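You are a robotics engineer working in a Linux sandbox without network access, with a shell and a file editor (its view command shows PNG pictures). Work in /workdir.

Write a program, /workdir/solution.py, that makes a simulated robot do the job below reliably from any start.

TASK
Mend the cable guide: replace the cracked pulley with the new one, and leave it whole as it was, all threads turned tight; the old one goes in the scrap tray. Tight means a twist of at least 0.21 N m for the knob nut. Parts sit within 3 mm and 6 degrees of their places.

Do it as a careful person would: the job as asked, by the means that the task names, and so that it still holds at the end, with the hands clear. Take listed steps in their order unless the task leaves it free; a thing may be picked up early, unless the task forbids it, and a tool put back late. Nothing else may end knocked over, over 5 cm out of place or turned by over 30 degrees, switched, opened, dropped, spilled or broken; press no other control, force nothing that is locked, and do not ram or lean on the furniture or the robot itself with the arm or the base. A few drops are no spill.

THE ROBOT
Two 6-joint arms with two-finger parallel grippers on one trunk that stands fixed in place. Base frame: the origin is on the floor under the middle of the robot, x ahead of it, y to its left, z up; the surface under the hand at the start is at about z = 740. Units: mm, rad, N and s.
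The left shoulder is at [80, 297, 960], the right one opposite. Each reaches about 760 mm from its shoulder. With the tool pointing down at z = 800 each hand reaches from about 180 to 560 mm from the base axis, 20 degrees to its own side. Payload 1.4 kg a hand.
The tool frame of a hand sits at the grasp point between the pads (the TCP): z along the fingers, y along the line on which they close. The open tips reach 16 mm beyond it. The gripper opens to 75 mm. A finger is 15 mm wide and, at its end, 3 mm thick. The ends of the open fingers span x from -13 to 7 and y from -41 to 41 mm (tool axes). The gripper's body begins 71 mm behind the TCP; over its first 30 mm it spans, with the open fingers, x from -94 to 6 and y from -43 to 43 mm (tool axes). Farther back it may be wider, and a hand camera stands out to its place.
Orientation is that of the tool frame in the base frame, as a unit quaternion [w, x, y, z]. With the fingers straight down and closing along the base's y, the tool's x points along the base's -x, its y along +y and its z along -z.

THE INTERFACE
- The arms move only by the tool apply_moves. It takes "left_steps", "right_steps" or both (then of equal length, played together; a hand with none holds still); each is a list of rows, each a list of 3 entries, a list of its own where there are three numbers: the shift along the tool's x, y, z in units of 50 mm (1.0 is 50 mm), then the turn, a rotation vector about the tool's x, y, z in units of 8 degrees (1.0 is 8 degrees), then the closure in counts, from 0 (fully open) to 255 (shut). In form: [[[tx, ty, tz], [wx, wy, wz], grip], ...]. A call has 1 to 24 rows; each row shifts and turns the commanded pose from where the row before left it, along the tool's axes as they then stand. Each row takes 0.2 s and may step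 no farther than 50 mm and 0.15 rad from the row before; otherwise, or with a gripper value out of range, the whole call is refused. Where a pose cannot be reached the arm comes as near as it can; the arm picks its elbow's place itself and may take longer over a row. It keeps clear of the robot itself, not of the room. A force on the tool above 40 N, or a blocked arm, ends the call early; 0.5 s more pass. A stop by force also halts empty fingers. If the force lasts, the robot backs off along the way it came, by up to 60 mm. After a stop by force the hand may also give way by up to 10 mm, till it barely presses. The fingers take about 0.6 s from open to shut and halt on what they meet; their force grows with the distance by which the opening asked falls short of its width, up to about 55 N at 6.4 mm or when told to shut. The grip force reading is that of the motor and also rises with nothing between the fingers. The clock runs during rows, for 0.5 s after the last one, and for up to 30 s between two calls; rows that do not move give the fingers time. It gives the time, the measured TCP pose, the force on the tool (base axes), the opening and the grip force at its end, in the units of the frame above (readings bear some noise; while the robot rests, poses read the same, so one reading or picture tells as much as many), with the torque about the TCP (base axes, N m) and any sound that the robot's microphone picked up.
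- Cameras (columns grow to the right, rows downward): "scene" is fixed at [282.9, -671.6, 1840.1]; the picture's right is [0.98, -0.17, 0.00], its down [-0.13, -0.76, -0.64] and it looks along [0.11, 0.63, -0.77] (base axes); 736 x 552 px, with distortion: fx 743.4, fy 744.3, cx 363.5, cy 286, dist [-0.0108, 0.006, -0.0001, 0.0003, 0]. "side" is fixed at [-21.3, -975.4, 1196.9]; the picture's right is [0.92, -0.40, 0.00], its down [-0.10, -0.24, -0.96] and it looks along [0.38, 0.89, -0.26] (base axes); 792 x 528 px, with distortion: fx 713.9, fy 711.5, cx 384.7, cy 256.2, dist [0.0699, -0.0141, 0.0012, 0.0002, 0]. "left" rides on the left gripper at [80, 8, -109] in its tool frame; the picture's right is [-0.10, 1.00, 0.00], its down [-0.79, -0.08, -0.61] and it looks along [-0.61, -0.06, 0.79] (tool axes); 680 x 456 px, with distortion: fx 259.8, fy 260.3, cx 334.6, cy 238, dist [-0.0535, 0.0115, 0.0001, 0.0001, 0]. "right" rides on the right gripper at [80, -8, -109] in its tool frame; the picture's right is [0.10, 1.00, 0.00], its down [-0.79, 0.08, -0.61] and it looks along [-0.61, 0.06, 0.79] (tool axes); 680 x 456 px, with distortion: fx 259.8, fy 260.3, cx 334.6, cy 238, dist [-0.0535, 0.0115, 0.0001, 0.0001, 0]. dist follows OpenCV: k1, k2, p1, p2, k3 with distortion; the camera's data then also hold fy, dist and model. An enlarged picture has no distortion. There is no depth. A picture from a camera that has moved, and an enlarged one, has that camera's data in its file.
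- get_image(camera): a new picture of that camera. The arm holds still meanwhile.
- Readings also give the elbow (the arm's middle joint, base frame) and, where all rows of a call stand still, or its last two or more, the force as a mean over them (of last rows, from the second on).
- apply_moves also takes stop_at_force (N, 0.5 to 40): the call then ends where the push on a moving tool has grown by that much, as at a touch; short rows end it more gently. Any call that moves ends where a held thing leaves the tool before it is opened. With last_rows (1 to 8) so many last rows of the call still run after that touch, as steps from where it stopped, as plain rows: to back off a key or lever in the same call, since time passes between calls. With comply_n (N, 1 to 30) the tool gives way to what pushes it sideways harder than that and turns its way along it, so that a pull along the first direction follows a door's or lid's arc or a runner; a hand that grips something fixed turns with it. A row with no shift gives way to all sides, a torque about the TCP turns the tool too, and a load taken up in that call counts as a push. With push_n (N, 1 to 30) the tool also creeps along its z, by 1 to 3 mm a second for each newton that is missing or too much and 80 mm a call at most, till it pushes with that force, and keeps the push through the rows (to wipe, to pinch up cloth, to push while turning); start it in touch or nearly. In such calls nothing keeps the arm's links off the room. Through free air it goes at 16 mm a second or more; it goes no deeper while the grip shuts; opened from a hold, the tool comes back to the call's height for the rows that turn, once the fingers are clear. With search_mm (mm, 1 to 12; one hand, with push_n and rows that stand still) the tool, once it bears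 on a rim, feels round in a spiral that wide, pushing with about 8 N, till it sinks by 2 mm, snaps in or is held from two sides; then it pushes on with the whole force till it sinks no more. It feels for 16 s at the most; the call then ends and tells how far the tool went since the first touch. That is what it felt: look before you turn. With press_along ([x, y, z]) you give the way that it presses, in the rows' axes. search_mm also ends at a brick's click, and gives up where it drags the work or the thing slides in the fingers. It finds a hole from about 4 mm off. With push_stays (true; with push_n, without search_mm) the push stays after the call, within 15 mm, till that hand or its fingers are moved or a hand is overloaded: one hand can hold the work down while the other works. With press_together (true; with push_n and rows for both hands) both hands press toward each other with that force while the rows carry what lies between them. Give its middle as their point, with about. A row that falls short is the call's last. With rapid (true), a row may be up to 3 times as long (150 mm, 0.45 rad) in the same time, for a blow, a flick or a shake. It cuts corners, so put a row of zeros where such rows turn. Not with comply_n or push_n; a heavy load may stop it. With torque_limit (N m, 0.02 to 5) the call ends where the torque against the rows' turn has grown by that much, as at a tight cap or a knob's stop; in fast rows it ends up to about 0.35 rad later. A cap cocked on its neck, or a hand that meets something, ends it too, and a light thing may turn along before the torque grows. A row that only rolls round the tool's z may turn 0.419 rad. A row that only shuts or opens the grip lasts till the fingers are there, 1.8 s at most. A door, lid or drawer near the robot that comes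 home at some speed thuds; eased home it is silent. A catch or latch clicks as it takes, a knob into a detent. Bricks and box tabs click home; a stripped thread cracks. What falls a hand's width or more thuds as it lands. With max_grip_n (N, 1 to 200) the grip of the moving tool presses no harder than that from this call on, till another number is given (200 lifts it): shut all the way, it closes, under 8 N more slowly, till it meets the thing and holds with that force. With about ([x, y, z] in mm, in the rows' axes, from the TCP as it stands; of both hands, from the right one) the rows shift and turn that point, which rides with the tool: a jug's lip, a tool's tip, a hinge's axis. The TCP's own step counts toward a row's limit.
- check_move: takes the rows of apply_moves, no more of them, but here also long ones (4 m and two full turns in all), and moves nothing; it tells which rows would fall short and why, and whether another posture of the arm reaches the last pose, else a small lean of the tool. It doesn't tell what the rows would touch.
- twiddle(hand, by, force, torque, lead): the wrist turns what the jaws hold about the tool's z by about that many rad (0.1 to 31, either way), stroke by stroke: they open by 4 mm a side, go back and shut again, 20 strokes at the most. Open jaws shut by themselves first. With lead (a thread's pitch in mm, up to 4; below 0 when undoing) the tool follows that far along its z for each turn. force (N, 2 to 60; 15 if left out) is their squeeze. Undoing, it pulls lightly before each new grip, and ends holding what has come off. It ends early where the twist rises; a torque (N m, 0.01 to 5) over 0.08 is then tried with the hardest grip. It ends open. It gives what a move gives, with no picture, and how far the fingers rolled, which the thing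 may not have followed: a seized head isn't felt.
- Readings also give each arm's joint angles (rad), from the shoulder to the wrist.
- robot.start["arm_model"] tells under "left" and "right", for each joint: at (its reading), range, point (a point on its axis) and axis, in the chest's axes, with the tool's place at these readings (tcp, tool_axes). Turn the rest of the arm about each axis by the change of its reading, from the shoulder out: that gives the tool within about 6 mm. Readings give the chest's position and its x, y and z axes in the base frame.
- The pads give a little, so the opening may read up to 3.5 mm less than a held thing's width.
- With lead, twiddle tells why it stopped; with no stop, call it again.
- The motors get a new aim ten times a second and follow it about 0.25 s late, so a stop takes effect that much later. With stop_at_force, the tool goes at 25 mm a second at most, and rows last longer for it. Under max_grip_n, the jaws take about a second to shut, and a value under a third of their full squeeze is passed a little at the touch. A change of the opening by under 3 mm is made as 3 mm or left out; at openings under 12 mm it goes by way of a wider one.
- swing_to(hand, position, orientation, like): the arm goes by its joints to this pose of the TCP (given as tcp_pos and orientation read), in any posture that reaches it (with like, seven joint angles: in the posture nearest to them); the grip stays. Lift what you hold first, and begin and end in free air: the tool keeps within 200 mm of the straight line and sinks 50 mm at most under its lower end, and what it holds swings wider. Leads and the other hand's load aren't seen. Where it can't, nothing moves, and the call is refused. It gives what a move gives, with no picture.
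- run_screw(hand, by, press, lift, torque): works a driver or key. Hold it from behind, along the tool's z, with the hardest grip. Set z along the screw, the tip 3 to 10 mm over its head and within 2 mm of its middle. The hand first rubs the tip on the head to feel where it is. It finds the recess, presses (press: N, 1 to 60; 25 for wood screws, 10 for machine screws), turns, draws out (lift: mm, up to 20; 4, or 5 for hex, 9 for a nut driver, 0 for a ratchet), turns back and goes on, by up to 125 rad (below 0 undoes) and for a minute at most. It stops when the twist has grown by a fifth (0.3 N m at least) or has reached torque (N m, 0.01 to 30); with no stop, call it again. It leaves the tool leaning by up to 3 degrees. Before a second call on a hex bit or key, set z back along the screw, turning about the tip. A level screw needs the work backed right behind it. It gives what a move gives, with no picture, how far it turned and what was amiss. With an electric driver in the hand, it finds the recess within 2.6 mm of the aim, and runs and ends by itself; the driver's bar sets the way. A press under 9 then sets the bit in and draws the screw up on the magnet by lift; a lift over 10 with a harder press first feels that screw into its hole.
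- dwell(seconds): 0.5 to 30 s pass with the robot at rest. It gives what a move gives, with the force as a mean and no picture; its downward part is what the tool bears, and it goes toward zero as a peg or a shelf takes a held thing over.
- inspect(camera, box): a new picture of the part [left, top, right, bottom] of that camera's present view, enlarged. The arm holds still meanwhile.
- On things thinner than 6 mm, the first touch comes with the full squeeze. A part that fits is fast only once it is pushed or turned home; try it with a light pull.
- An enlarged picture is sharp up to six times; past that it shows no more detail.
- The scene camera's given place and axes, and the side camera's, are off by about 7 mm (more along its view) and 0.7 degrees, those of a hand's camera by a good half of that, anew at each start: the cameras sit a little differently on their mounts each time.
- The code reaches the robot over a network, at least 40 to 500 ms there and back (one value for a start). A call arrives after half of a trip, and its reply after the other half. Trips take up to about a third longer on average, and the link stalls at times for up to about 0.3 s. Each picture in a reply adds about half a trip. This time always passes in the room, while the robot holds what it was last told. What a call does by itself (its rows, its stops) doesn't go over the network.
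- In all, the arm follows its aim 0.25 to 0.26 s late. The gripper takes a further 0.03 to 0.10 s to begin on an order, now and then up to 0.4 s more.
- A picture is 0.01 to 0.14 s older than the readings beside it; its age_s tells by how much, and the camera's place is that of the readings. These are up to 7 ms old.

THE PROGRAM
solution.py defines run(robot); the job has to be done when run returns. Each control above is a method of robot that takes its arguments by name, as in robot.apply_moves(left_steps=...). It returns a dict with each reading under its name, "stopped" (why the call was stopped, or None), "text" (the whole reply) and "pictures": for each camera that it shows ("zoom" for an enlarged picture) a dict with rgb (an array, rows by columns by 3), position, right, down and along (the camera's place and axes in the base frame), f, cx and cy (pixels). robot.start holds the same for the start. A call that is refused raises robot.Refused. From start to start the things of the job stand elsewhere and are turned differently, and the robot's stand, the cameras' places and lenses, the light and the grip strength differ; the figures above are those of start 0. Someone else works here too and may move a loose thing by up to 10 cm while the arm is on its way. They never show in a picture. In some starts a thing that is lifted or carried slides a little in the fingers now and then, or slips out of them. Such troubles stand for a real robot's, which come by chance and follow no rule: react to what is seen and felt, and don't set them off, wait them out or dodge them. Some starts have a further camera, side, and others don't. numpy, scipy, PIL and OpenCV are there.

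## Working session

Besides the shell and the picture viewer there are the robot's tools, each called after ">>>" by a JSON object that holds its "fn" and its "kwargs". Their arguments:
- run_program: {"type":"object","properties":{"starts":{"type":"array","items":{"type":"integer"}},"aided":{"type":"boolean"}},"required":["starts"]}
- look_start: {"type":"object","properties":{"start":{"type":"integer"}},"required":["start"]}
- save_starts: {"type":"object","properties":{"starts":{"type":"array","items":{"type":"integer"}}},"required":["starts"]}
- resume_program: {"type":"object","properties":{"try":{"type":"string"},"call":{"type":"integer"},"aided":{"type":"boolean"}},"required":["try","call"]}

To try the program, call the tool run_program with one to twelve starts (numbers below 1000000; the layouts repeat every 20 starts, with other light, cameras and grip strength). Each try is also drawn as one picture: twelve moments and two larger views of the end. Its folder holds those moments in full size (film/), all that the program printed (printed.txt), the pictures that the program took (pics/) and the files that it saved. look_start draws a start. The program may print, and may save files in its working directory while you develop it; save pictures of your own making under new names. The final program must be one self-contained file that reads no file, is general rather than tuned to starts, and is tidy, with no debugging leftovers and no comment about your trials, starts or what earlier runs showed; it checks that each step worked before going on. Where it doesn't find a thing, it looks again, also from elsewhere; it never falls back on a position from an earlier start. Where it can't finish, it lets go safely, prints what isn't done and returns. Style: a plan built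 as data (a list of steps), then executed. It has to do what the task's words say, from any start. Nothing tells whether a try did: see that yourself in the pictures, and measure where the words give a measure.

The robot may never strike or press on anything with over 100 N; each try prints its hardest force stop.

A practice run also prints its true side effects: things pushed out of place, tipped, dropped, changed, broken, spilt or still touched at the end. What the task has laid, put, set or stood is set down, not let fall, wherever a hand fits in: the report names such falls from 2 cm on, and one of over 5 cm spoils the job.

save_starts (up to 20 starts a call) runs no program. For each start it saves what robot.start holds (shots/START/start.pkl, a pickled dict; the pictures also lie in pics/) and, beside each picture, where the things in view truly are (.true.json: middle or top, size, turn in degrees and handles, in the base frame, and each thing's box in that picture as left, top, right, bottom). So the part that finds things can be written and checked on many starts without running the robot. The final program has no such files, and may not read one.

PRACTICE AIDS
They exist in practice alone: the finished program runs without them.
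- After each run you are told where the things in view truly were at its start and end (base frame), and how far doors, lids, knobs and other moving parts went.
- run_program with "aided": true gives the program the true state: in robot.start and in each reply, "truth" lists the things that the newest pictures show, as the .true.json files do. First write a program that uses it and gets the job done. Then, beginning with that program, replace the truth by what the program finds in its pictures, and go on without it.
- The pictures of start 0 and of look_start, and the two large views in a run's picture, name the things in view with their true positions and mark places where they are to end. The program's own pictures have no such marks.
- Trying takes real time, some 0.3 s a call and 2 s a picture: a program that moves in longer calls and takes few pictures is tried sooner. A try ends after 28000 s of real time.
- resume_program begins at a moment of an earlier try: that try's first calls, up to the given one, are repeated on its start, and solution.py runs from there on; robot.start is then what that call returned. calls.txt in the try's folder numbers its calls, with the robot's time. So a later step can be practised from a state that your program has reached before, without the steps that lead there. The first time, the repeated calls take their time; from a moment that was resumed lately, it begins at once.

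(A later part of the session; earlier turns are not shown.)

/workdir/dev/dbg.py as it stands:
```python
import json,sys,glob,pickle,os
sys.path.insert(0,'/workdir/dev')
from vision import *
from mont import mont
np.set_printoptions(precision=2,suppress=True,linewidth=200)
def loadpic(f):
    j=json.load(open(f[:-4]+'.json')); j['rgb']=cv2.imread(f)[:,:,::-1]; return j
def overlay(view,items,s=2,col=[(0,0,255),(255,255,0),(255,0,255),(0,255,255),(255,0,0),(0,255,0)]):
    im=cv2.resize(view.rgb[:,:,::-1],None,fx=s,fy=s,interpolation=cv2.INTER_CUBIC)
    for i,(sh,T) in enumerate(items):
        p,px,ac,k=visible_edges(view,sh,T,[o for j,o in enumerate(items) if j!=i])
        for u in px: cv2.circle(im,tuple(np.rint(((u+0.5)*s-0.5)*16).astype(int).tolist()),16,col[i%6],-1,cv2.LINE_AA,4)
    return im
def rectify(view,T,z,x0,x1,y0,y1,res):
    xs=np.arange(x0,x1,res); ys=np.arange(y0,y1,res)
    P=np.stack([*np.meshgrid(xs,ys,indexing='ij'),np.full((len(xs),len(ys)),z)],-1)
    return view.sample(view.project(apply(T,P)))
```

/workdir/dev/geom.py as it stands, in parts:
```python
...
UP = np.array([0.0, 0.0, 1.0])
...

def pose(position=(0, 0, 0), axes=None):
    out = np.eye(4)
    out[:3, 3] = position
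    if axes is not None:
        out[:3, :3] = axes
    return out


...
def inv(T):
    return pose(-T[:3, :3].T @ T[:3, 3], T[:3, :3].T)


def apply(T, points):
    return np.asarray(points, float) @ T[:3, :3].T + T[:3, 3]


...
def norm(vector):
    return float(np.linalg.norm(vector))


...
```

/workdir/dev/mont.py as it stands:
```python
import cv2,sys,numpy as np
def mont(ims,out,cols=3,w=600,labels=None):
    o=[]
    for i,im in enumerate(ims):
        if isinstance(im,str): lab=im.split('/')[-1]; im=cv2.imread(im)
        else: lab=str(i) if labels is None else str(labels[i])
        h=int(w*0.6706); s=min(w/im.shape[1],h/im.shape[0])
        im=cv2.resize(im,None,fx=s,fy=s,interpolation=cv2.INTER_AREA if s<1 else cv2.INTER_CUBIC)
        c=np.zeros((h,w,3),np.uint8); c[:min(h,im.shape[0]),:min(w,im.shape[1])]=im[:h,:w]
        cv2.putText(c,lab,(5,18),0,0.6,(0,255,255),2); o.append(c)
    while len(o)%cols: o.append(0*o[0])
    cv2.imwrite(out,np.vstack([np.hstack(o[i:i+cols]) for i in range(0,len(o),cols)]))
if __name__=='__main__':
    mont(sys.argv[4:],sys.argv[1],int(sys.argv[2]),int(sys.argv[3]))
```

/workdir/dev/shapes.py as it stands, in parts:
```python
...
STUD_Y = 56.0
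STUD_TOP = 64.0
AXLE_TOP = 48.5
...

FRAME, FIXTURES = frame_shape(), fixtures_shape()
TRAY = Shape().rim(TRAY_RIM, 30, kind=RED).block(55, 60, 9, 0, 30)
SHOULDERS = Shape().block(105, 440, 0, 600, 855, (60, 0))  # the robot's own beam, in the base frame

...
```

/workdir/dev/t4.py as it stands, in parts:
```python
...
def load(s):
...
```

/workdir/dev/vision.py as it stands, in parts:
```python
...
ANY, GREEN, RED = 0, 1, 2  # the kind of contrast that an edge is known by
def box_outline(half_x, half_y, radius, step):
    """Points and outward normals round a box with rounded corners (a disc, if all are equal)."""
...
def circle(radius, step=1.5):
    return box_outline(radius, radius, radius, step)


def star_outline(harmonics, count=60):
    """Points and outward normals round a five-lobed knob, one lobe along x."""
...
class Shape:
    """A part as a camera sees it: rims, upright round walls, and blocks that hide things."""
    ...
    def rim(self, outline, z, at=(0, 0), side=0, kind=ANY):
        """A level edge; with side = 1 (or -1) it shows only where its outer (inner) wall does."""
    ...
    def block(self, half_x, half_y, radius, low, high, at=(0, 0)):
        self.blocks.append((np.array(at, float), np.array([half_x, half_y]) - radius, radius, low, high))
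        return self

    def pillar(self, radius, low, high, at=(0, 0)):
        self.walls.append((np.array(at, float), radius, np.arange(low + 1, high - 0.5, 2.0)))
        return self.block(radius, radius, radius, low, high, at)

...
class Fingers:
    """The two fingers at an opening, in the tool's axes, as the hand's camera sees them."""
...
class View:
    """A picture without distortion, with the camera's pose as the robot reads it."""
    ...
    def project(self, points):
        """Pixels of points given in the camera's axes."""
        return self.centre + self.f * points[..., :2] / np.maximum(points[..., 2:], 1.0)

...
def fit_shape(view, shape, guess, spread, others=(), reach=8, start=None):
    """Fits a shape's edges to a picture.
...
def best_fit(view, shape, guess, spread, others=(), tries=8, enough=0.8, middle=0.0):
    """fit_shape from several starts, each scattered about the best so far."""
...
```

>>> {"fn": "run_program", "kwargs": {"starts": [4,9,0,12], "aided": true}}

```text
start 4: the program ran to its end; ended at 41 s after 25 calls; force stops 0; side effects: none; picture: runs/011_start4/film.png
truly, at the start (base frame, mm): new pulley middle [461.0, 334.0, 762.0], turned 151.0 degrees; cover bar middle [382.0, 65.0, 795.0], turned -90.0 degrees; knob nut middle [382.0, 121.0, 807.0], turned -90.0 degrees; knob nut middle [382.0, 9.0, 807.0], turned -90.0 degrees; cracked pulley middle [382.0, 65.0, 772.0], turned -90.0 degrees; guide scrap top [422.0, -215.0, 757.0], turned -90.0 degrees; guide frame middle [382.0, 65.0, 785.0], turned -90.0 degrees; guide parts board middle [352.0, 65.0, 751.0], turned -90.0 degrees; scrap tray middle [422.0, -215.0, 768.0], turned -90.0 degrees; guide leaflet middle [595.0, 49.0, 873.0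], turned -91.0 degrees
truly, at the end (base frame, mm): new pulley middle [461.0, 334.0, 762.0], turned 151.0 degrees; cover bar middle [382.0, 65.0, 795.0], turned -90.0 degrees; knob nut middle [382.0, 121.0, 807.0], turned -90.0 degrees; knob nut middle [382.0, 9.0, 807.0], turned -90.0 degrees; cracked pulley middle [382.0, 65.0, 772.0], turned -90.0 degrees; guide scrap top [422.0, -215.0, 757.0], turned -90.0 degrees; guide frame middle [382.0, 65.0, 785.0], turned -90.0 degrees; guide parts board middle [352.0, 65.0, 751.0], turned -90.0 degrees; guide leaflet middle [595.0, 49.0, 873.0], turned -91.0 degrees; scrap tray middle [422.0, -215.0, 768.0], turned -90.0 degrees
FAILED ('survey',) Trouble('the new pulley cannot be found')
wall 71

start 9: the program ran to its end; ended at 834 s after 326 calls; force stops 0; side effects: none; picture: runs/011_start9/film.png
truly, at the start (base frame, mm): new pulley middle [352.0, 393.0, 749.0], turned -33.0 degrees; cover bar middle [332.0, 15.0, 795.0], turned -90.0 degrees; knob nut middle [332.0, 71.0, 807.0], turned -90.0 degrees; knob nut middle [332.0, -41.0, 807.0], turned -90.0 degrees; cracked pulley middle [332.0, 15.0, 772.0], turned -90.0 degrees; guide scrap top [372.0, -265.0, 757.0], turned -90.0 degrees; guide frame middle [332.0, 15.0, 785.0], turned -90.0 degrees; scrap tray middle [372.0, -265.0, 768.0], turned -90.0 degrees; guide parts board middle [302.0, 15.0, 751.0], turned -90.0 degrees; guide leaflet middle [543.0, 24.0, 873.0], turned -90.0 degrees
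truly, at the end (base frame, mm): new pulley middle [352.0, 393.0, 749.0], turned -33.0 degrees; cover bar middle [332.0, 15.0, 795.0], turned -90.0 degrees; knob nut middle [340.0, 151.0, 761.0], turned -177.0 degrees; knob nut middle [331.0, -41.0, 815.0], turned -98.0 degrees; cracked pulley middle [332.0, 15.0, 772.0], turned -91.0 degrees; guide scrap top [372.0, -265.0, 757.0], turned -90.0 degrees; guide frame middle [332.0, 15.0, 785.0], turned -91.0 degrees; guide parts board middle [302.0, 15.0, 751.0], turned -90.0 degrees; guide leaflet middle [543.0, 24.0, 873.0], turned -90.0 degrees; scrap tray middle [372.0, -265.0, 768.0], turned -90.0 degrees
FAILED ('unscrew', 'right nut') Trouble('the right nut does not come off')
wall 1948

start 0: the program ran to its end; ended at 406 s after 177 calls; force stops 0; side effects: none; picture: runs/011_start0/film.png
truly, at the start (base frame, mm): new pulley middle [546.0, 449.0, 762.0], turned 58.0 degrees; cover bar middle [482.0, 115.0, 795.0], turned -90.0 degrees; knob nut middle [482.0, 171.0, 807.0], turned -90.0 degrees; knob nut middle [482.0, 59.0, 807.0], turned -90.0 degrees; cracked pulley middle [482.0, 115.0, 772.0], turned -90.0 degrees; guide scrap top [522.0, -165.0, 757.0], turned -90.0 degrees; guide parts board middle [452.0, 115.0, 751.0], turned -90.0 degrees; guide frame middle [482.0, 115.0, 785.0], turned -90.0 degrees; scrap tray middle [522.0, -165.0, 768.0], turned -90.0 degrees; guide leaflet middle [691.0, 115.0, 873.0], turned -90.0 degrees
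truly, at the end (base frame, mm): new pulley middle [546.0, 449.0, 762.0], turned 58.0 degrees; cover bar middle [482.0, 115.0, 795.0], turned -90.0 degrees; knob nut middle [481.0, 171.0, 815.0], turned -95.0 degrees; knob nut middle [482.0, 59.0, 807.0], turned -89.0 degrees; cracked pulley middle [481.0, 115.0, 772.0], turned -89.0 degrees; guide scrap top [522.0, -165.0, 757.0], turned -90.0 degrees; guide frame middle [481.0, 115.0, 785.0], turned -90.0 degrees; guide parts board middle [452.0, 115.0, 751.0], turned -90.0 degrees; guide leaflet middle [691.0, 115.0, 873.0], turned -90.0 degrees; scrap tray middle [522.0, -165.0, 768.0], turned -90.0 degrees
FAILED ('unscrew', 'left nut') Trouble('the left nut does not come off')
wall 910

start 12: the program ran to its end; ended at 353 s after 155 calls; force stops 0; side effects: none; picture: runs/011_start12/film.png
truly, at the start (base frame, mm): new pulley middle [449.0, 488.0, 756.0], turned 91.0 degrees; cover bar middle [432.0, 115.0, 795.0], turned -90.0 degrees; knob nut middle [432.0, 171.0, 807.0], turned -90.0 degrees; knob nut middle [432.0, 59.0, 807.0], turned -90.0 degrees; cracked pulley middle [432.0, 115.0, 772.0], turned -90.0 degrees; guide scrap top [472.0, -165.0, 757.0], turned -90.0 degrees; guide parts board middle [402.0, 115.0, 751.0], turned -90.0 degrees; guide frame middle [432.0, 115.0, 785.0], turned -90.0 degrees; scrap tray middle [472.0, -165.0, 768.0], turned -90.0 degrees; guide leaflet middle [641.0, 115.0, 873.0], turned -90.0 degrees
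truly, at the end (base frame, mm): new pulley middle [449.0, 488.0, 756.0], turned 91.0 degrees; cover bar middle [432.0, 115.0, 795.0], turned -90.0 degrees; knob nut middle [431.0, 171.0, 815.0], turned -104.0 degrees; knob nut middle [432.0, 59.0, 807.0], turned -89.0 degrees; cracked pulley middle [431.0, 115.0, 772.0], turned -89.0 degrees; guide scrap top [472.0, -165.0, 757.0], turned -90.0 degrees; guide frame middle [431.0, 115.0, 785.0], turned -90.0 degrees; guide parts board middle [402.0, 115.0, 751.0], turned -90.0 degrees; guide leaflet middle [641.0, 115.0, 873.0], turned -90.0 degrees; scrap tray middle [472.0, -165.0, 768.0], turned -90.0 degrees
FAILED ('unscrew', 'left nut') Trouble('the left nut does not come off')
wall 779
```

```bash
cd /workdir && cat > dev/ov.py <<'EOF'
# usage: ov.py run_dir n1 n2 ...  -> overlay montage in pics/a.png
import sys; sys.path.insert(0,'/workdir/dev')
from dbg import *
import shapes as S
def shp(n):
    if not isinstance(n,str): return Fingers(n)
    o=getattr(S,n); return o.shape if isinstance(o,S.Kind) else o
def records(d):
    R=[]
    with open(f'{d}/records.pkl','rb') as f:
        try:
            while 1: R.append(pickle.load(f))
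        except EOFError: pass
    return R
def views(d):
    V={}
    for f in sorted(glob.glob(f'{d}/pics/*_zoom.json')): V[f[:-5]+'.png']=np.array(json.load(open(f))['position'])
    return V
def picfile(d,r,_c={}):
    if d not in _c:
        fs=sorted(glob.glob(f'{d}/pics/*_zoom.png'),key=lambda f:int(os.path.basename(f).split('_')[0])); _c[d]=fs
    return [f for f in _c[d] if int(os.path.basename(f).split('_')[0])==r['pic']][0]
if __name__=='__main__':
    d=sys.argv[1]; R=records(d); ims=[]
    for n in sys.argv[2:]:
        r=[r for r in R if r['n']==int(n)][0]
        v=View(loadpic(picfile(d,r)))
        im=overlay(v,[(shp(r['shape']),r['pose'])]+[(shp(s),T) for s,T in r['covers'] if s not in('FIXTURES','SHOULDERS')],s=1,col=[(0,0,255)]+[(255,255,0)]*5)
        im=cv2.resize(im,(680,456)); cv2.putText(im,'%s %s %.2f %d'%(n,r['tag'],r['score'],r['count']),(5,18),0,.6,(0,255,255),2); ims.append(im)
    c=3 if len(ims)>4 else 2
    while len(ims)%c: ims.append(ims[0]*0)
    cv2.imwrite('/workdir/pics/a.png',np.vstack([np.hstack(ims[i:i+c]) for i in range(0,len(ims),c)]))
EOF
cat runs/011_start4/log.txt | head -20; cut -c1-150 runs/011_start12/log.txt | head -70; head -30 runs/011_start4/calls.txt | cut -c1-150; ls runs/011_start4/pics | grep png | tr '\n' ' '
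```

```text
   0    0 STEP 0 survey wall 0
   7    0   look 0.86 356 [-1.5 -8.5 -0.8] [ 2.9 -0.5  0. ] [0.4 0.4 0.3]
   9    0   look 0.75 312 [-0.2  1.3 -0.7] [ 0.4 -0.3  0.2] [0.3 0.3 0.2]
  11    0   look 0.76 355 [ 0.3 -0.2  0.1] [-0.2 -0.6 -0. ] [0.3 0.3 0.3]
  14    0   tray [(0.7784414887428284, np.float64(20.71196487693123), np.float64(-82.84785950772492), np.float64(0.0))]
  17    0   sight new pulley [(0.48, array([456., 329.])), (0.43, array([452., 307.])), (0.25, array([455., 323.])), (0.25, array([363., 242.]))]
  19    0   locate new pulley 0.49 162 [462.9 331.4 760.7] tilt 3.8 like 0.84 (0.38, 0.33)
  21    0   locate new pulley 0.49 164 [460.1 333.  761.2] tilt 3.5 like 0.96 (0.71, 0.33)
  23    0   locate new pulley 0.49 164 [462.  331.  762.2] tilt 3.4 like 0.96 (0.55, 0.37)
  25    0   locate new pulley 0.13 163 [350.1 241.9 749.8] tilt 10.8 like 0.03 (-0.41, -0.06)
  25    0 Traceback (most recent call last):
  File "solution.py", line 1559, in run
    else: getattr(job,PLAN[i][0])(*PLAN[i][1:])
          ~~~~~~~~~~~~~~~~~~~~~~~^^^^^^^^^^^^^^
  File "solution.py", line 1386, in survey
    self.search(self.parts["new pulley"])
    ~~~~~~~~~~~^^^^^^^^^^^^^^^^^^^^^^^^^^
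  File "solution.py", line 1200, in search
    raise Trouble(f"the {part.name} cannot be found")
<run_path>.Trouble: the new pulley cannot be found
   0    0 STEP 0 survey wall 0
   7    0   look 0.83 307 [-3.   2.3  0.4] [-0.8 -1.   0. ] [0.5 0.4 0.3]
   9    0   look 0.75 297 [ 1.   2.5 -0.6] [ 0.  -0.8  0. ] [0.4 0.3 0.2]
  11    0   look 0.82 349 [0.4 3.  0.4] [-0.2 -0.2  0. ] [0.3 0.3 0.3]
  14    0   tray [(0.8747756481170654, np.float64(63.86189170387129), np.float64(-86.29985365388012), np.float64(0.10471975511965978))]
  17    0   sight new pulley [(0.69, array([451., 484.])), (0.5, array([456., 484.])), (0.46, array([451., 497.])), (0.42, array([447., 482.]))]
  19    0   locate new pulley 0.59 169 [456.3 489.7 750.1] tilt 14.6 like 0.93 (0.73, 0.31)
  19    0 STEP 1 unscrew left nut wall 54
  23    0   look 0.79 331 [ 1.  -1.  -0.7] [ 0.1 -0.5 -0.2] [0.3 0.2 0.3]
  24    0   gauge left nut 0.65 84 [-0.6 -0.6 -1. ] tilt 0.5 yaw 54
  26    0   look 0.75 277 [0.3 1.  0.8] [ 0.2 -0.4  0.1] [0.2 0.2 0.2]
  29   54   stroke 0 run -0.3 28.1 [-0.08 -0.2   0.12] [433.0, 171.0, 808.0] 112.0 0 F [432.0, 115.0, 786.0] 0
  34   66   stroke 1 run 0.4 27.8 [ 0.   -0.23  0.1 ] [431.0, 172.0, 809.0] -47.0 0 F [431.0, 116.0, 785.0] 0
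  39   80   stroke 2 run 1.1 28.1 [ 0.18 -0.13  0.11] [431.0, 172.0, 809.0] 155.0 0 F [432.0, 116.0, 785.0] 0
  42    0   look 0.72 284 [-0.2 -2.2 -0.4] [ 0.1  0.2 -0.5] [0.2 0.2 0.2]
  43    0   gauge left nut 0.53 114 [-0.4 -0.7  1.3] tilt 1.1 yaw 12
  46   93   stroke 3 run 1.8 28.4 [ 0.16 -0.08  0.1 ] [431.0, 172.0, 810.0] -4.0 0 F [431.0, 116.0, 785.0] 0
  51  106   stroke 4 run 2.5 28.1 [ 0.07 -0.02  0.11] [431.0, 172.0, 811.0] -164.0 0 F [432.0, 116.0, 785.0] 0
  55  118   stroke 5 run 3.2 28.1 [ 0.15 -0.08  0.09] [431.0, 172.0, 811.0] 39.0 0 F [431.0, 116.0, 785.0] 0
  58    0   look 0.72 280 [ 0.3  0.3 -0.1] [-0.1  0.1 -0.2] [0.2 0.2 0.3]
  59    0   gauge left nut 0.53 112 [-0.2 -0.2  3.7] tilt 0.3 yaw 38
  62  131   stroke 6 run 3.8 28.4 [ 0.12 -0.07  0.14] [431.0, 171.0, 812.0] -120.0 0 F [432.0, 115.0, 785.0] 0
  66  142   stroke 7 run 4.5 28.1 [ 0.02 -0.09  0.14] [431.0, 171.0, 813.0] 80.0 0 F [432.0, 115.0, 785.0] 0
  70  154   stroke 8 run 5.2 27.8 [ 0.18 -0.21  0.09] [431.0, 171.0, 814.0] -78.0 0 F [431.0, 115.0, 785.0] 0
  73    0   look 0.71 248 [ 0.8  0.8 -0. ] [-0.2  0.1  0.1] [0.3 0.2 0.3]
  74    0   gauge left nut 0.58 112 [-0.4 -1.1  5.1] tilt 0.7 yaw -6
  76  166   stroke 9 run 5.9 28.4 [ 0.07 -0.07  0.13] [431.0, 171.0, 814.0] 124.0 0 F [431.0, 115.0, 785.0] 0
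  80  177   stroke 10 run 6.6 28.4 [0.07 0.08 0.07] [431.0, 171.0, 815.0] -34.0 1 F [431.0, 115.0, 785.0] 0
  84  189   stroke 11 run 7.3 27.8 [0.06 0.   0.07] [431.0, 171.0, 815.0] 165.0 1 F [431.0, 115.0, 785.0] 0
  87    0   look 0.71 249 [-0.4  0.2 -0.8] [-0.   0.2 -0.2] [0.3 0.3 0.3]
  88    0   gauge left nut 0.59 113 [-0.5 -0.9  6.5] tilt 0.8 yaw 21
  91  202   stroke 12 run 8.0 28.1 [0.01 0.14 0.09] [431.0, 171.0, 815.0] 6.0 1 F [431.0, 115.0, 785.0] 0
  94    0   look 0.72 252 [ 0.7 -0.3  0.4] [-0.1  0.1  0.2] [0.3 0.3 0.3]
  95    0   gauge left nut 0.56 113 [-0.6 -0.9  6.4] tilt 1.0 yaw 6
  97  214   stroke 13 run 7.1 28.4 [ 0.1  -0.03  0.09] [431.0, 171.0, 815.0] -154.0 1 F [431.0, 115.0, 785.0] 0
 101  226   stroke 14 run 7.8 28.4 [0.12 0.07 0.06] [431.0, 171.0, 815.0] 50.0 1 F [431.0, 115.0, 785.0] 0
 104    0   look 0.72 251 [0.4 0.3 0.1] [-0.1 -0.1 -0.1] [0.3 0.3 0.3]
 105    0   gauge left nut 0.60 112 [-0.7 -0.8  6.3] tilt 0.8 yaw 50
 108  240   stroke 15 run 7.0 27.8 [0.11 0.09 0.09] [431.0, 171.0, 815.0] -108.0 1 F [431.0, 115.0, 785.0] 0
 112  251   stroke 16 run 7.7 28.4 [0.06 0.13 0.08] [431.0, 171.0, 815.0] 93.0 1 F [431.0, 115.0, 785.0] 0
 116  262   stroke 17 run 8.4 28.4 [ 0.02 -0.07  0.11] [431.0, 171.0, 815.0] -67.0 1 F [431.0, 115.0, 785.0] 0
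 119    0   look 0.72 251 [-0.1 -0.6 -0.1] [-0.1 -0.1 -0.1] [0.3 0.3 0.3]
 120    0   gauge left nut 0.57 113 [-0.2 -1.   6.5] tilt 0.9 yaw 5
 123  276   stroke 18 run 7.2 27.8 [0.12 0.03 0.03] [431.0, 171.0, 817.0] 133.0 1 F [432.0, 115.0, 785.0] 0
 127  287   stroke 19 run 7.9 28.1 [ 0.1  -0.03  0.08] [431.0, 171.0, 815.0] -25.0 1 F [431.0, 115.0, 785.0] 0
 131  298   stroke 20 run 8.6 28.4 [ 0.09 -0.02  0.07] [431.0, 171.0, 815.0] 177.0 1 F [431.0, 115.0, 785.0] 0
 134    0   look 0.72 247 [-0.7  0.6 -0.2] [0.  0.1 0. ] [0.3 0.3 0.4]
 135    0   gauge left nut 0.56 113 [-0.5 -0.7  6.6] tilt 0.8 yaw 32
 137  310   stroke 21 run 7.3 27.8 [0.02 0.1  0.08] [431.0, 171.0, 815.0] 16.0 1 F [431.0, 115.0, 785.0] 0
 141  322   stroke 22 run 8.0 28.1 [ 0.06 -0.02  0.06] [431.0, 171.0, 815.0] -143.0 1 F [431.0, 115.0, 785.0] 0
 145  333   stroke 23 run 8.6 28.4 [0.13 0.06 0.07] [431.0, 171.0, 815.0] 57.0 1 F [431.0, 115.0, 785.0] 0
 148    0   look 0.72 253 [ 0.1 -0.4  0.2] [-0.  -0.1 -0.2] [0.3 0.2 0.3]
 149    0   gauge left nut 0.57 112 [-0.6 -0.8  6.4] tilt 0.7 yaw 56
 153  348   stroke 24 run 7.1 28.1 [0.12 0.07 0.05] [431.0, 171.0, 815.0] -104.0 1 F [431.0, 115.0, 785.0] 0
 155  353 Traceback (most recent call last):
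  File "solution.py", line 1559, in run
    else: getattr(job,PLAN[i][0])(*PLAN[i][1:])
          ~~~~~~~~~~~~~~~~~~~~~~~^^^^^^^^^^^^^^
  File "solution.py", line 1364, in unscrew
    raise Trouble(f"the {name} does not come off")
<run_path>.Trouble: the left nut does not come off

1 3.2 s apply_moves
2 7.0 s apply_moves
3 7.1 s get_image
4 7.5 s get_image
5 11.8 s apply_moves
6 11.8 s inspect
7 12.4 s inspect
8 16.3 s apply_moves
9 16.4 s inspect
10 21.0 s apply_moves
11 21.0 s inspect
12 25.9 s apply_moves
13 25.9 s inspect
14 26.1 s inspect
15 26.9 s inspect
16 27.8 s inspect
17 28.6 s inspect
18 32.8 s apply_moves
19 32.8 s inspect
20 35.3 s apply_moves
21 35.4 s inspect
22 37.9 s apply_moves
23 38.0 s inspect
24 41.2 s apply_moves
25 41.3 s inspect
000_left.png 000_right.png 000_scene.png 000_side.png 004_scene.png 005_side.png 007_zoom.png 008_zoom.png 011_zoom.png 014_zoom.png 016_zoom.png 017_zoom.png 019_zoom.png 020_zoom.png 021_zoom.png 024_zoom.png 026_zoom.png 029_zoom.png 031_zoom.png 
```

```bash
cd /workdir && python3 - <<'EOF'
p='dev/ov.py'; t=open(p).read()
old=t[t.index("def views"):t.index("if __name__")]
new='''def picfile(d,n,_c={}):
    if d not in _c:
        fs=sorted(glob.glob(f'{d}/pics/*_zoom.png'),key=lambda f:int(os.path.basename(f).split('_')[0]))
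        ns=[int(l.split()[0]) for l in open(f'{d}/calls.txt') if l.split()[-1:]==['inspect']]
        _c[d]=dict(zip(ns[::-1],fs[::-1]))
    return _c[d][n]
'''
t=t.replace(old,new).replace("picfile(d,r)","picfile(d,r['n'])")
t=t.replace("""    d=sys.argv[1]; R=records(d); ims=[]
    for n in sys.argv[2:]:
        r=[r for r in R if r['n']==int(n)][0]""","""    ims=[]
    for n in sys.argv[1:]:
        if '_' in n: d='/workdir/runs/'+n; R=records(d); continue
        r=[r for r in R if r['n']==int(n)][0]""")
open(p,'w').write(t)
EOF
grep -n 'load\|locate\|set down' runs/011_start9/log.txt | cut -c1-150; python3 dev/ov.py 011_start4 19 011_start12 19 24 95 011_start9 $(grep -h 'load\|locate left' runs/011_start9/log.txt | awk '{print $1}' | head -3 | tail -2)
```

```text
7:  19    0   locate new pulley 0.53 163 [353.  394.7 744.8] tilt 2.3 like 0.83 (0.52, 0.27)
55: 153    0   load left nut 0.66 101 [-1.4  0.  22.5] [0.1 0.3 0. ] [0.3 0.7 2.1] 28.4
58: 156    0   load left nut 0.76 99 [-1.3  0.1 22.5] [-0.   0.1  0. ] [ 0.2 -0.   0.2] 28.2
59: 158  408   set down [-0.3  1.4  1. ]
60: 161    0   locate left nut 0.68 111 [338.5 147.1 752.3] tilt 0.3 like 0.66 (-0.46, 0.36)
```

View /workdir/pics/a.png

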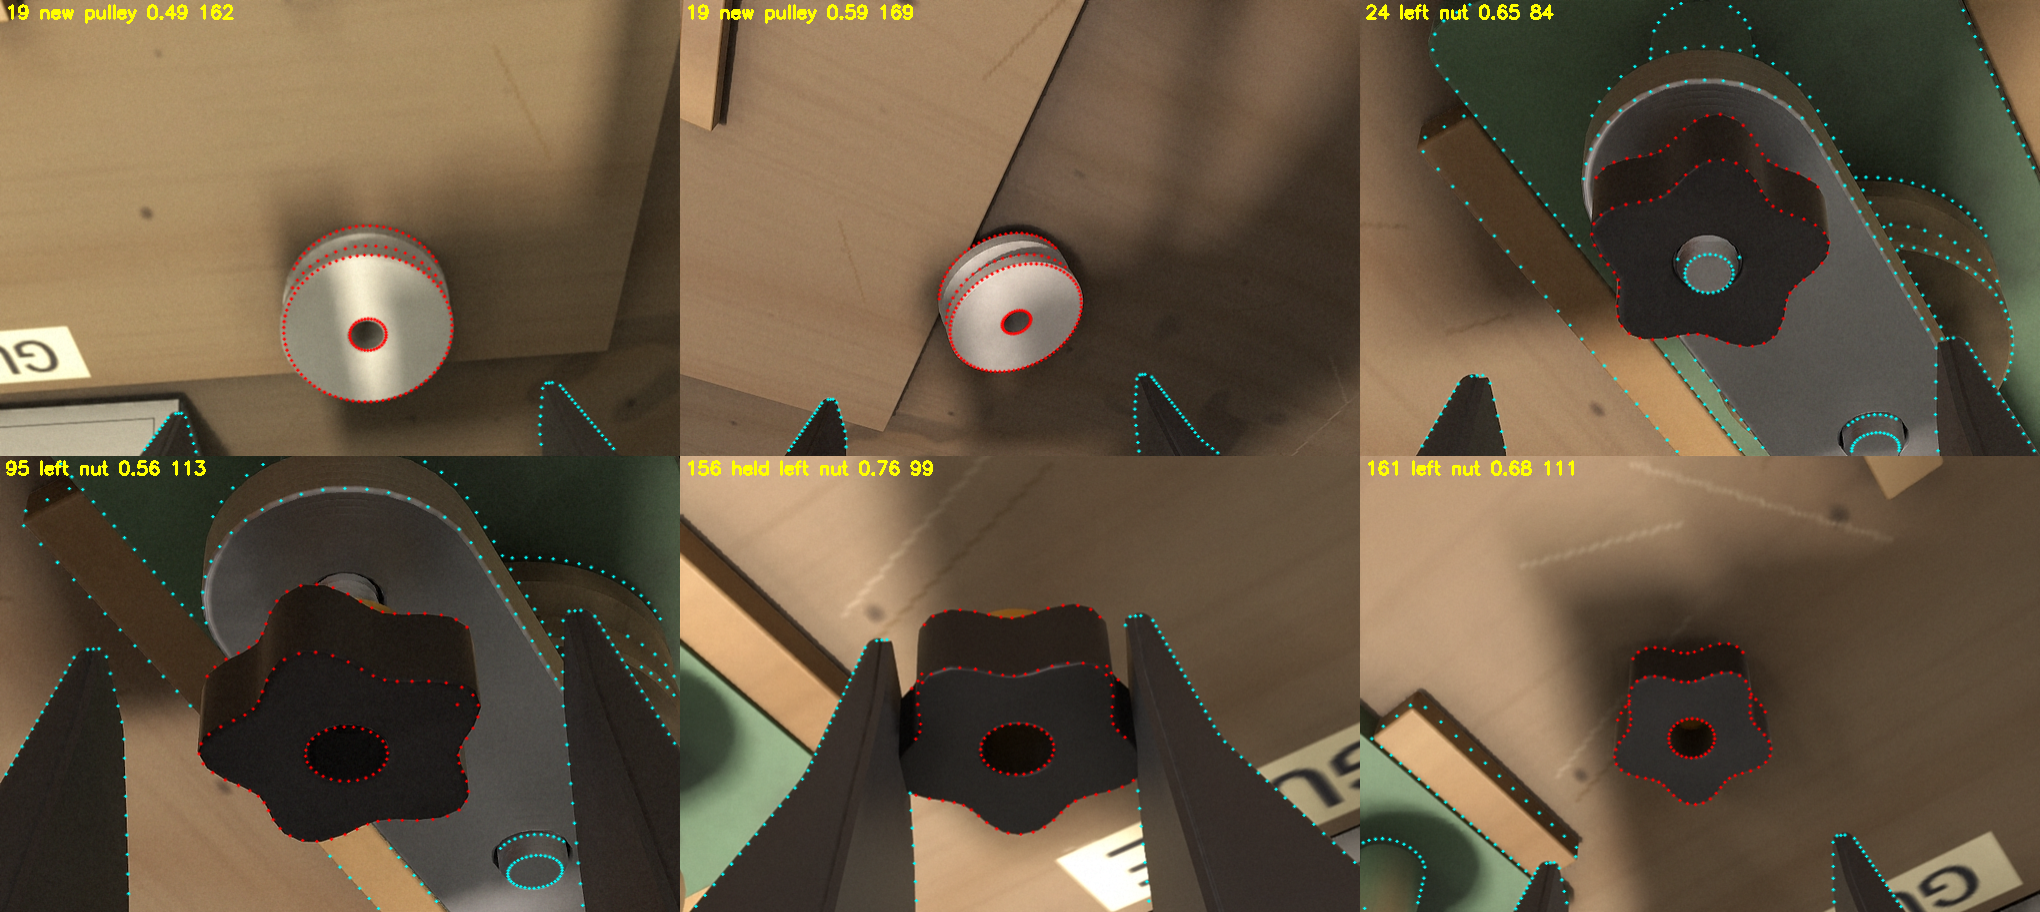

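```bash
cd /workdir && cat > dev/t8.py <<'EOF'
from ov import *
a=cv2.imread('runs/002_start0/pics/003_zoom.png'); print(a.shape)
ims=[cv2.resize(a[175:335,315:555],(720,480),interpolation=cv2.INTER_CUBIC)]
for d,n in (('011_start4',19),('011_start0',19)):
    d='runs/'+d; r=[r for r in records(d) if r['n']==n][0]; v=View(loadpic(picfile(d,n)))
    c=v.project(apply(r['pose'],(0,0,9))); s=v.f/r['pose'][2,3]*33
    im=cv2.getRectSubPix(v.rgb[:,:,::-1].copy(),(int(2*s),int(2*s)),tuple(c)); ims.append(cv2.resize(im,(480,480),interpolation=cv2.INTER_CUBIC))
cv2.imwrite('pics/a.png',np.hstack(ims))
EOF
python3 dev/t8.py
```

```text
(524, 792, 3)
```

View /workdir/pics/a.png

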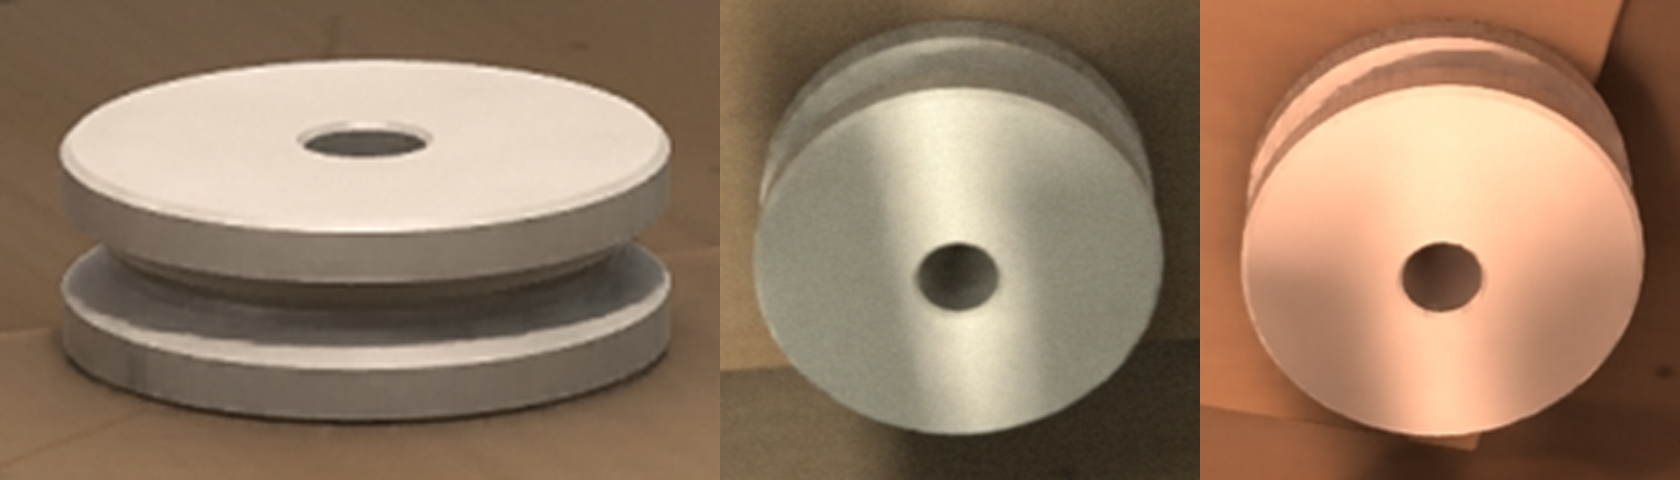

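```bash
cd /workdir && cat > dev/cal.py <<'EOF'
from ov import *
from shapes import *
def load(runs,pred,maxn=40):
    out=[]
    for d in runs:
        for r in records(d):
            if pred(r): out.append((d,r))
    if len(out)>maxn: out=[out[int(i)] for i in np.linspace(0,len(out)-1,maxn)]
    return [(View(loadpic(picfile(d,r['n']))),r,[(shp(s),T) for s,T in r['covers']]) for d,r in out]
def tune(make,p,data,spread,steps=(0.4,0.2,0.1),names=None,fixed=()):
    poses=[r['pose'] for v,r,c in data]
    def ev(p,keep=False):
        sh=make(**p); sc=[]
        for i,(v,r,c) in enumerate(data):
            f=fit_shape(v,sh,r['pose'],spread,c,start=poses[i],reach=5)
            if keep: poses[i]=f.pose
            sc.append(f.score)
        return np.mean(sc)
    best=ev(p,True); print('start %.3f'%best,flush=True)
    for st in steps:
        for k in p:
            if k in fixed: continue
            for sg in(1,-1):
                moved=False
                while 1:
                    q=dict(p); q[k]=round(q[k]+sg*st,2); s=ev(q)
                    if s>best+5e-4: p,best,moved=q,ev(q,True),True
                    else: break
                if moved: break
        print(st,'%.3f'%best,p,flush=True)
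    return p,poses
EOF
cat > dev/t9.py <<'EOF'
from cal import *
runs=glob.glob('runs/011_*')
def pul(r1,z1,rb,zb,z2,z3,z4):
    s=Shape().rim(circle(r1,2.),z1).rim(circle(rb,1.),zb).rim(circle(26,4.),z2,side=1).rim(circle(26,3.),z3,side=1).rim(circle(26,3.),z4,side=1)
    return s.block(25.9,25.9,25.9,13,17).block(25.9,25.9,25.9,1,5).block(20,20,20,5,13)
D=load(runs,lambda r:r['tag']=='new pulley' and r['score']>0.4)
p,poses=tune(pul,dict(r1=26,z1=17.3,rb=5.25,zb=17.4,z2=12.5,z3=5.5,z4=0.6),D,[8,8,10,.25,.25,.01],fixed=('r1','z1'))
def nut(a,b,c,z1,z2,a2,rb,zb):
    s=Shape().rim(star_outline((a,b,c)),z1).rim(star_outline((a2,b,c)),z2,side=1).rim(circle(rb,1.),zb)
    return s.block(11.5,11.5,11.5,6.5,15.5)
D=load(runs,lambda r:'nut' in r['tag'],24)
p,poses=tune(nut,dict(a=13.9,b=1.9,c=0.,z1=16,z2=6,a2=13.9,rb=4.4,zb=16),D,[2,2,3,.03,.03,.1],fixed=('a','z1'),steps=(.3,.15,.07))
EOF
time python3 dev/t9.py
```

```text
start 0.817
0.4 0.840 {'r1': 26, 'z1': 17.3, 'rb': 5.25, 'zb': 17.4, 'z2': 12.9, 'z3': 5.1, 'z4': 1.0}
0.2 0.843 {'r1': 26, 'z1': 17.3, 'rb': 5.25, 'zb': 17.4, 'z2': 12.9, 'z3': 5.3, 'z4': 1.0}
0.1 0.843 {'r1': 26, 'z1': 17.3, 'rb': 5.25, 'zb': 17.4, 'z2': 12.9, 'z3': 5.3, 'z4': 1.0}
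start 0.604
0.3 0.699 {'a': 13.9, 'b': 1.9, 'c': 0.0, 'z1': 16, 'z2': 6.6, 'a2': 13.9, 'rb': 4.4, 'zb': 16.3}
0.15 0.722 {'a': 13.9, 'b': 1.9, 'c': 0.0, 'z1': 16, 'z2': 6.6, 'a2': 13.9, 'rb': 4.55, 'zb': 16.3}
0.07 0.728 {'a': 13.9, 'b': 1.9, 'c': 0.0, 'z1': 16, 'z2': 6.6, 'a2': 13.9, 'rb': 4.48, 'zb': 16.3}
real	0m18.491s
user	0m18.285s
sys	0m0.193s
```

```bash
cd /workdir && cat > dev/t10.py <<'EOF'
from cal import *
runs=glob.glob('runs/011_*')
def nut(a=13.9,b=1.9,z1=15.6,z2=6.2,rb=4.48,zb=15.9):
    s=Shape().rim(star_outline((a,b)),z1).rim(star_outline((a,b)),z2,side=1).rim(circle(rb,1.),zb)
    return s.block(11.5,11.5,11.5,6.5,15.3)
D=load(runs,lambda r:r['tag'] in('left nut','right nut'),100)
for a in (13.7,13.8,13.9,14.0):
    out=[]
    for v,r,c in D:
        F=c[0][1]; rel=inv(F)@r['pose']
        if rel[2,3]<40 or 47<rel[2,3]<52.2: continue
        f=best_fit(v,nut(a),r['pose'],[3,3,4,.01,.01,.1],c,middle=16); rel=inv(F)@f.pose
        e=rel[:3,3]-(0,56*np.sign(rel[1,3]),46 if rel[2,3]<49 else 54)
        eye=inv(F)[:3,3]-rel[:3,3]; u=np.r_[eye[:2]/norm(eye[:2]),0]
        out.append([rel[2,3]>49,e@u,e@np.cross(UP,u),e[2],f.score])
    out=np.array(out); print(a,'tight',out[out[:,0]==0,1:].mean(0),out[out[:,0]==0,1:].std(0),'loose',out[out[:,0]==1,1:].mean(0),out[out[:,0]==1,1:].std(0),len(out))
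# frame model
def frame(px,py,pz,cz,cw,cx,cy,sr,sz,ar,az,pr):
    shape = Shape().rim(box_outline(px,py,7,2.5), pz, kind=GREEN).block(38, 80, 7, 0, 7.5)
    for sign in (1, -1):
        stud = (0, sign * STUD_Y)
        shape.pillar(pr, 8, 37.5, stud).rim(circle(pr), 8, stud, 1).rim(circle(7.8), 38, stud)
        shape.pillar(4, 38, STUD_TOP - 1.5, stud).rim(circle(sr, 0.7), sz, stud)
        for half, at in (((cw, 64), (sign * cx, 0)), ((24.5, cw), (0, sign * cy))):
            points, normals = box_outline(*half, 0, 4.0)
            outer = normals @ at > -1
            shape.rim((points[outer], normals[outer]), cz, at).block(*half, 0, 0, cz, at)
    return shape.pillar(5, 10, AXLE_TOP - 1.5).rim(circle(ar, 0.7), az)
D=load(runs,lambda r:r['tag']=='frame',40)
tune(frame,dict(px=37.8,py=79.8,pz=8,cz=6,cw=6,cx=44.5,cy=86.5,sr=3.1,sz=64,ar=3.9,az=48.5,pr=8),D,[4,4,4,.02,.02,.02],fixed=('sz','cw','pr'),steps=(.3,.15))
EOF
time python3 dev/t10.py
```

```text
13.7 tight [1.12 0.14 1.61 0.71] [0.07 0.16 0.16 0.04] loose [1.08 0.18 0.62 0.69] [0.45 0.19 0.37 0.04] 32
13.8 tight [0.51 0.13 0.77 0.7 ] [0.07 0.16 0.15 0.03] loose [0.47 0.18 0.03 0.72] [0.46 0.19 0.37 0.03] 32
13.9 tight [-0.1   0.13 -0.07  0.74] [0.08 0.16 0.15 0.03] loose [-0.14  0.18 -0.55  0.72] [0.45 0.19 0.36 0.02] 32
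14.0 tight [-0.73  0.13 -0.94  0.74] [0.1  0.17 0.15 0.03] loose [-0.74  0.18 -1.14  0.71] [0.45 0.19 0.36 0.02] 32
start 0.744
0.3 0.776 {'px': 38.1, 'py': 80.1, 'pz': 7.4, 'cz': 6.3, 'cw': 6, 'cx': 44.5, 'cy': 86.5, 'sr': 3.1, 'sz': 64, 'ar': 3.9, 'az': 48.2, 'pr': 8}
0.15 0.786 {'px': 38.1, 'py': 80.1, 'pz': 7.55, 'cz': 6.3, 'cw': 6, 'cx': 44.5, 'cy': 86.5, 'sr': 2.95, 'sz': 64, 'ar': 3.9, 'az': 48.35, 'pr': 8}
real	0m55.092s
user	0m54.658s
sys	0m0.532s
```

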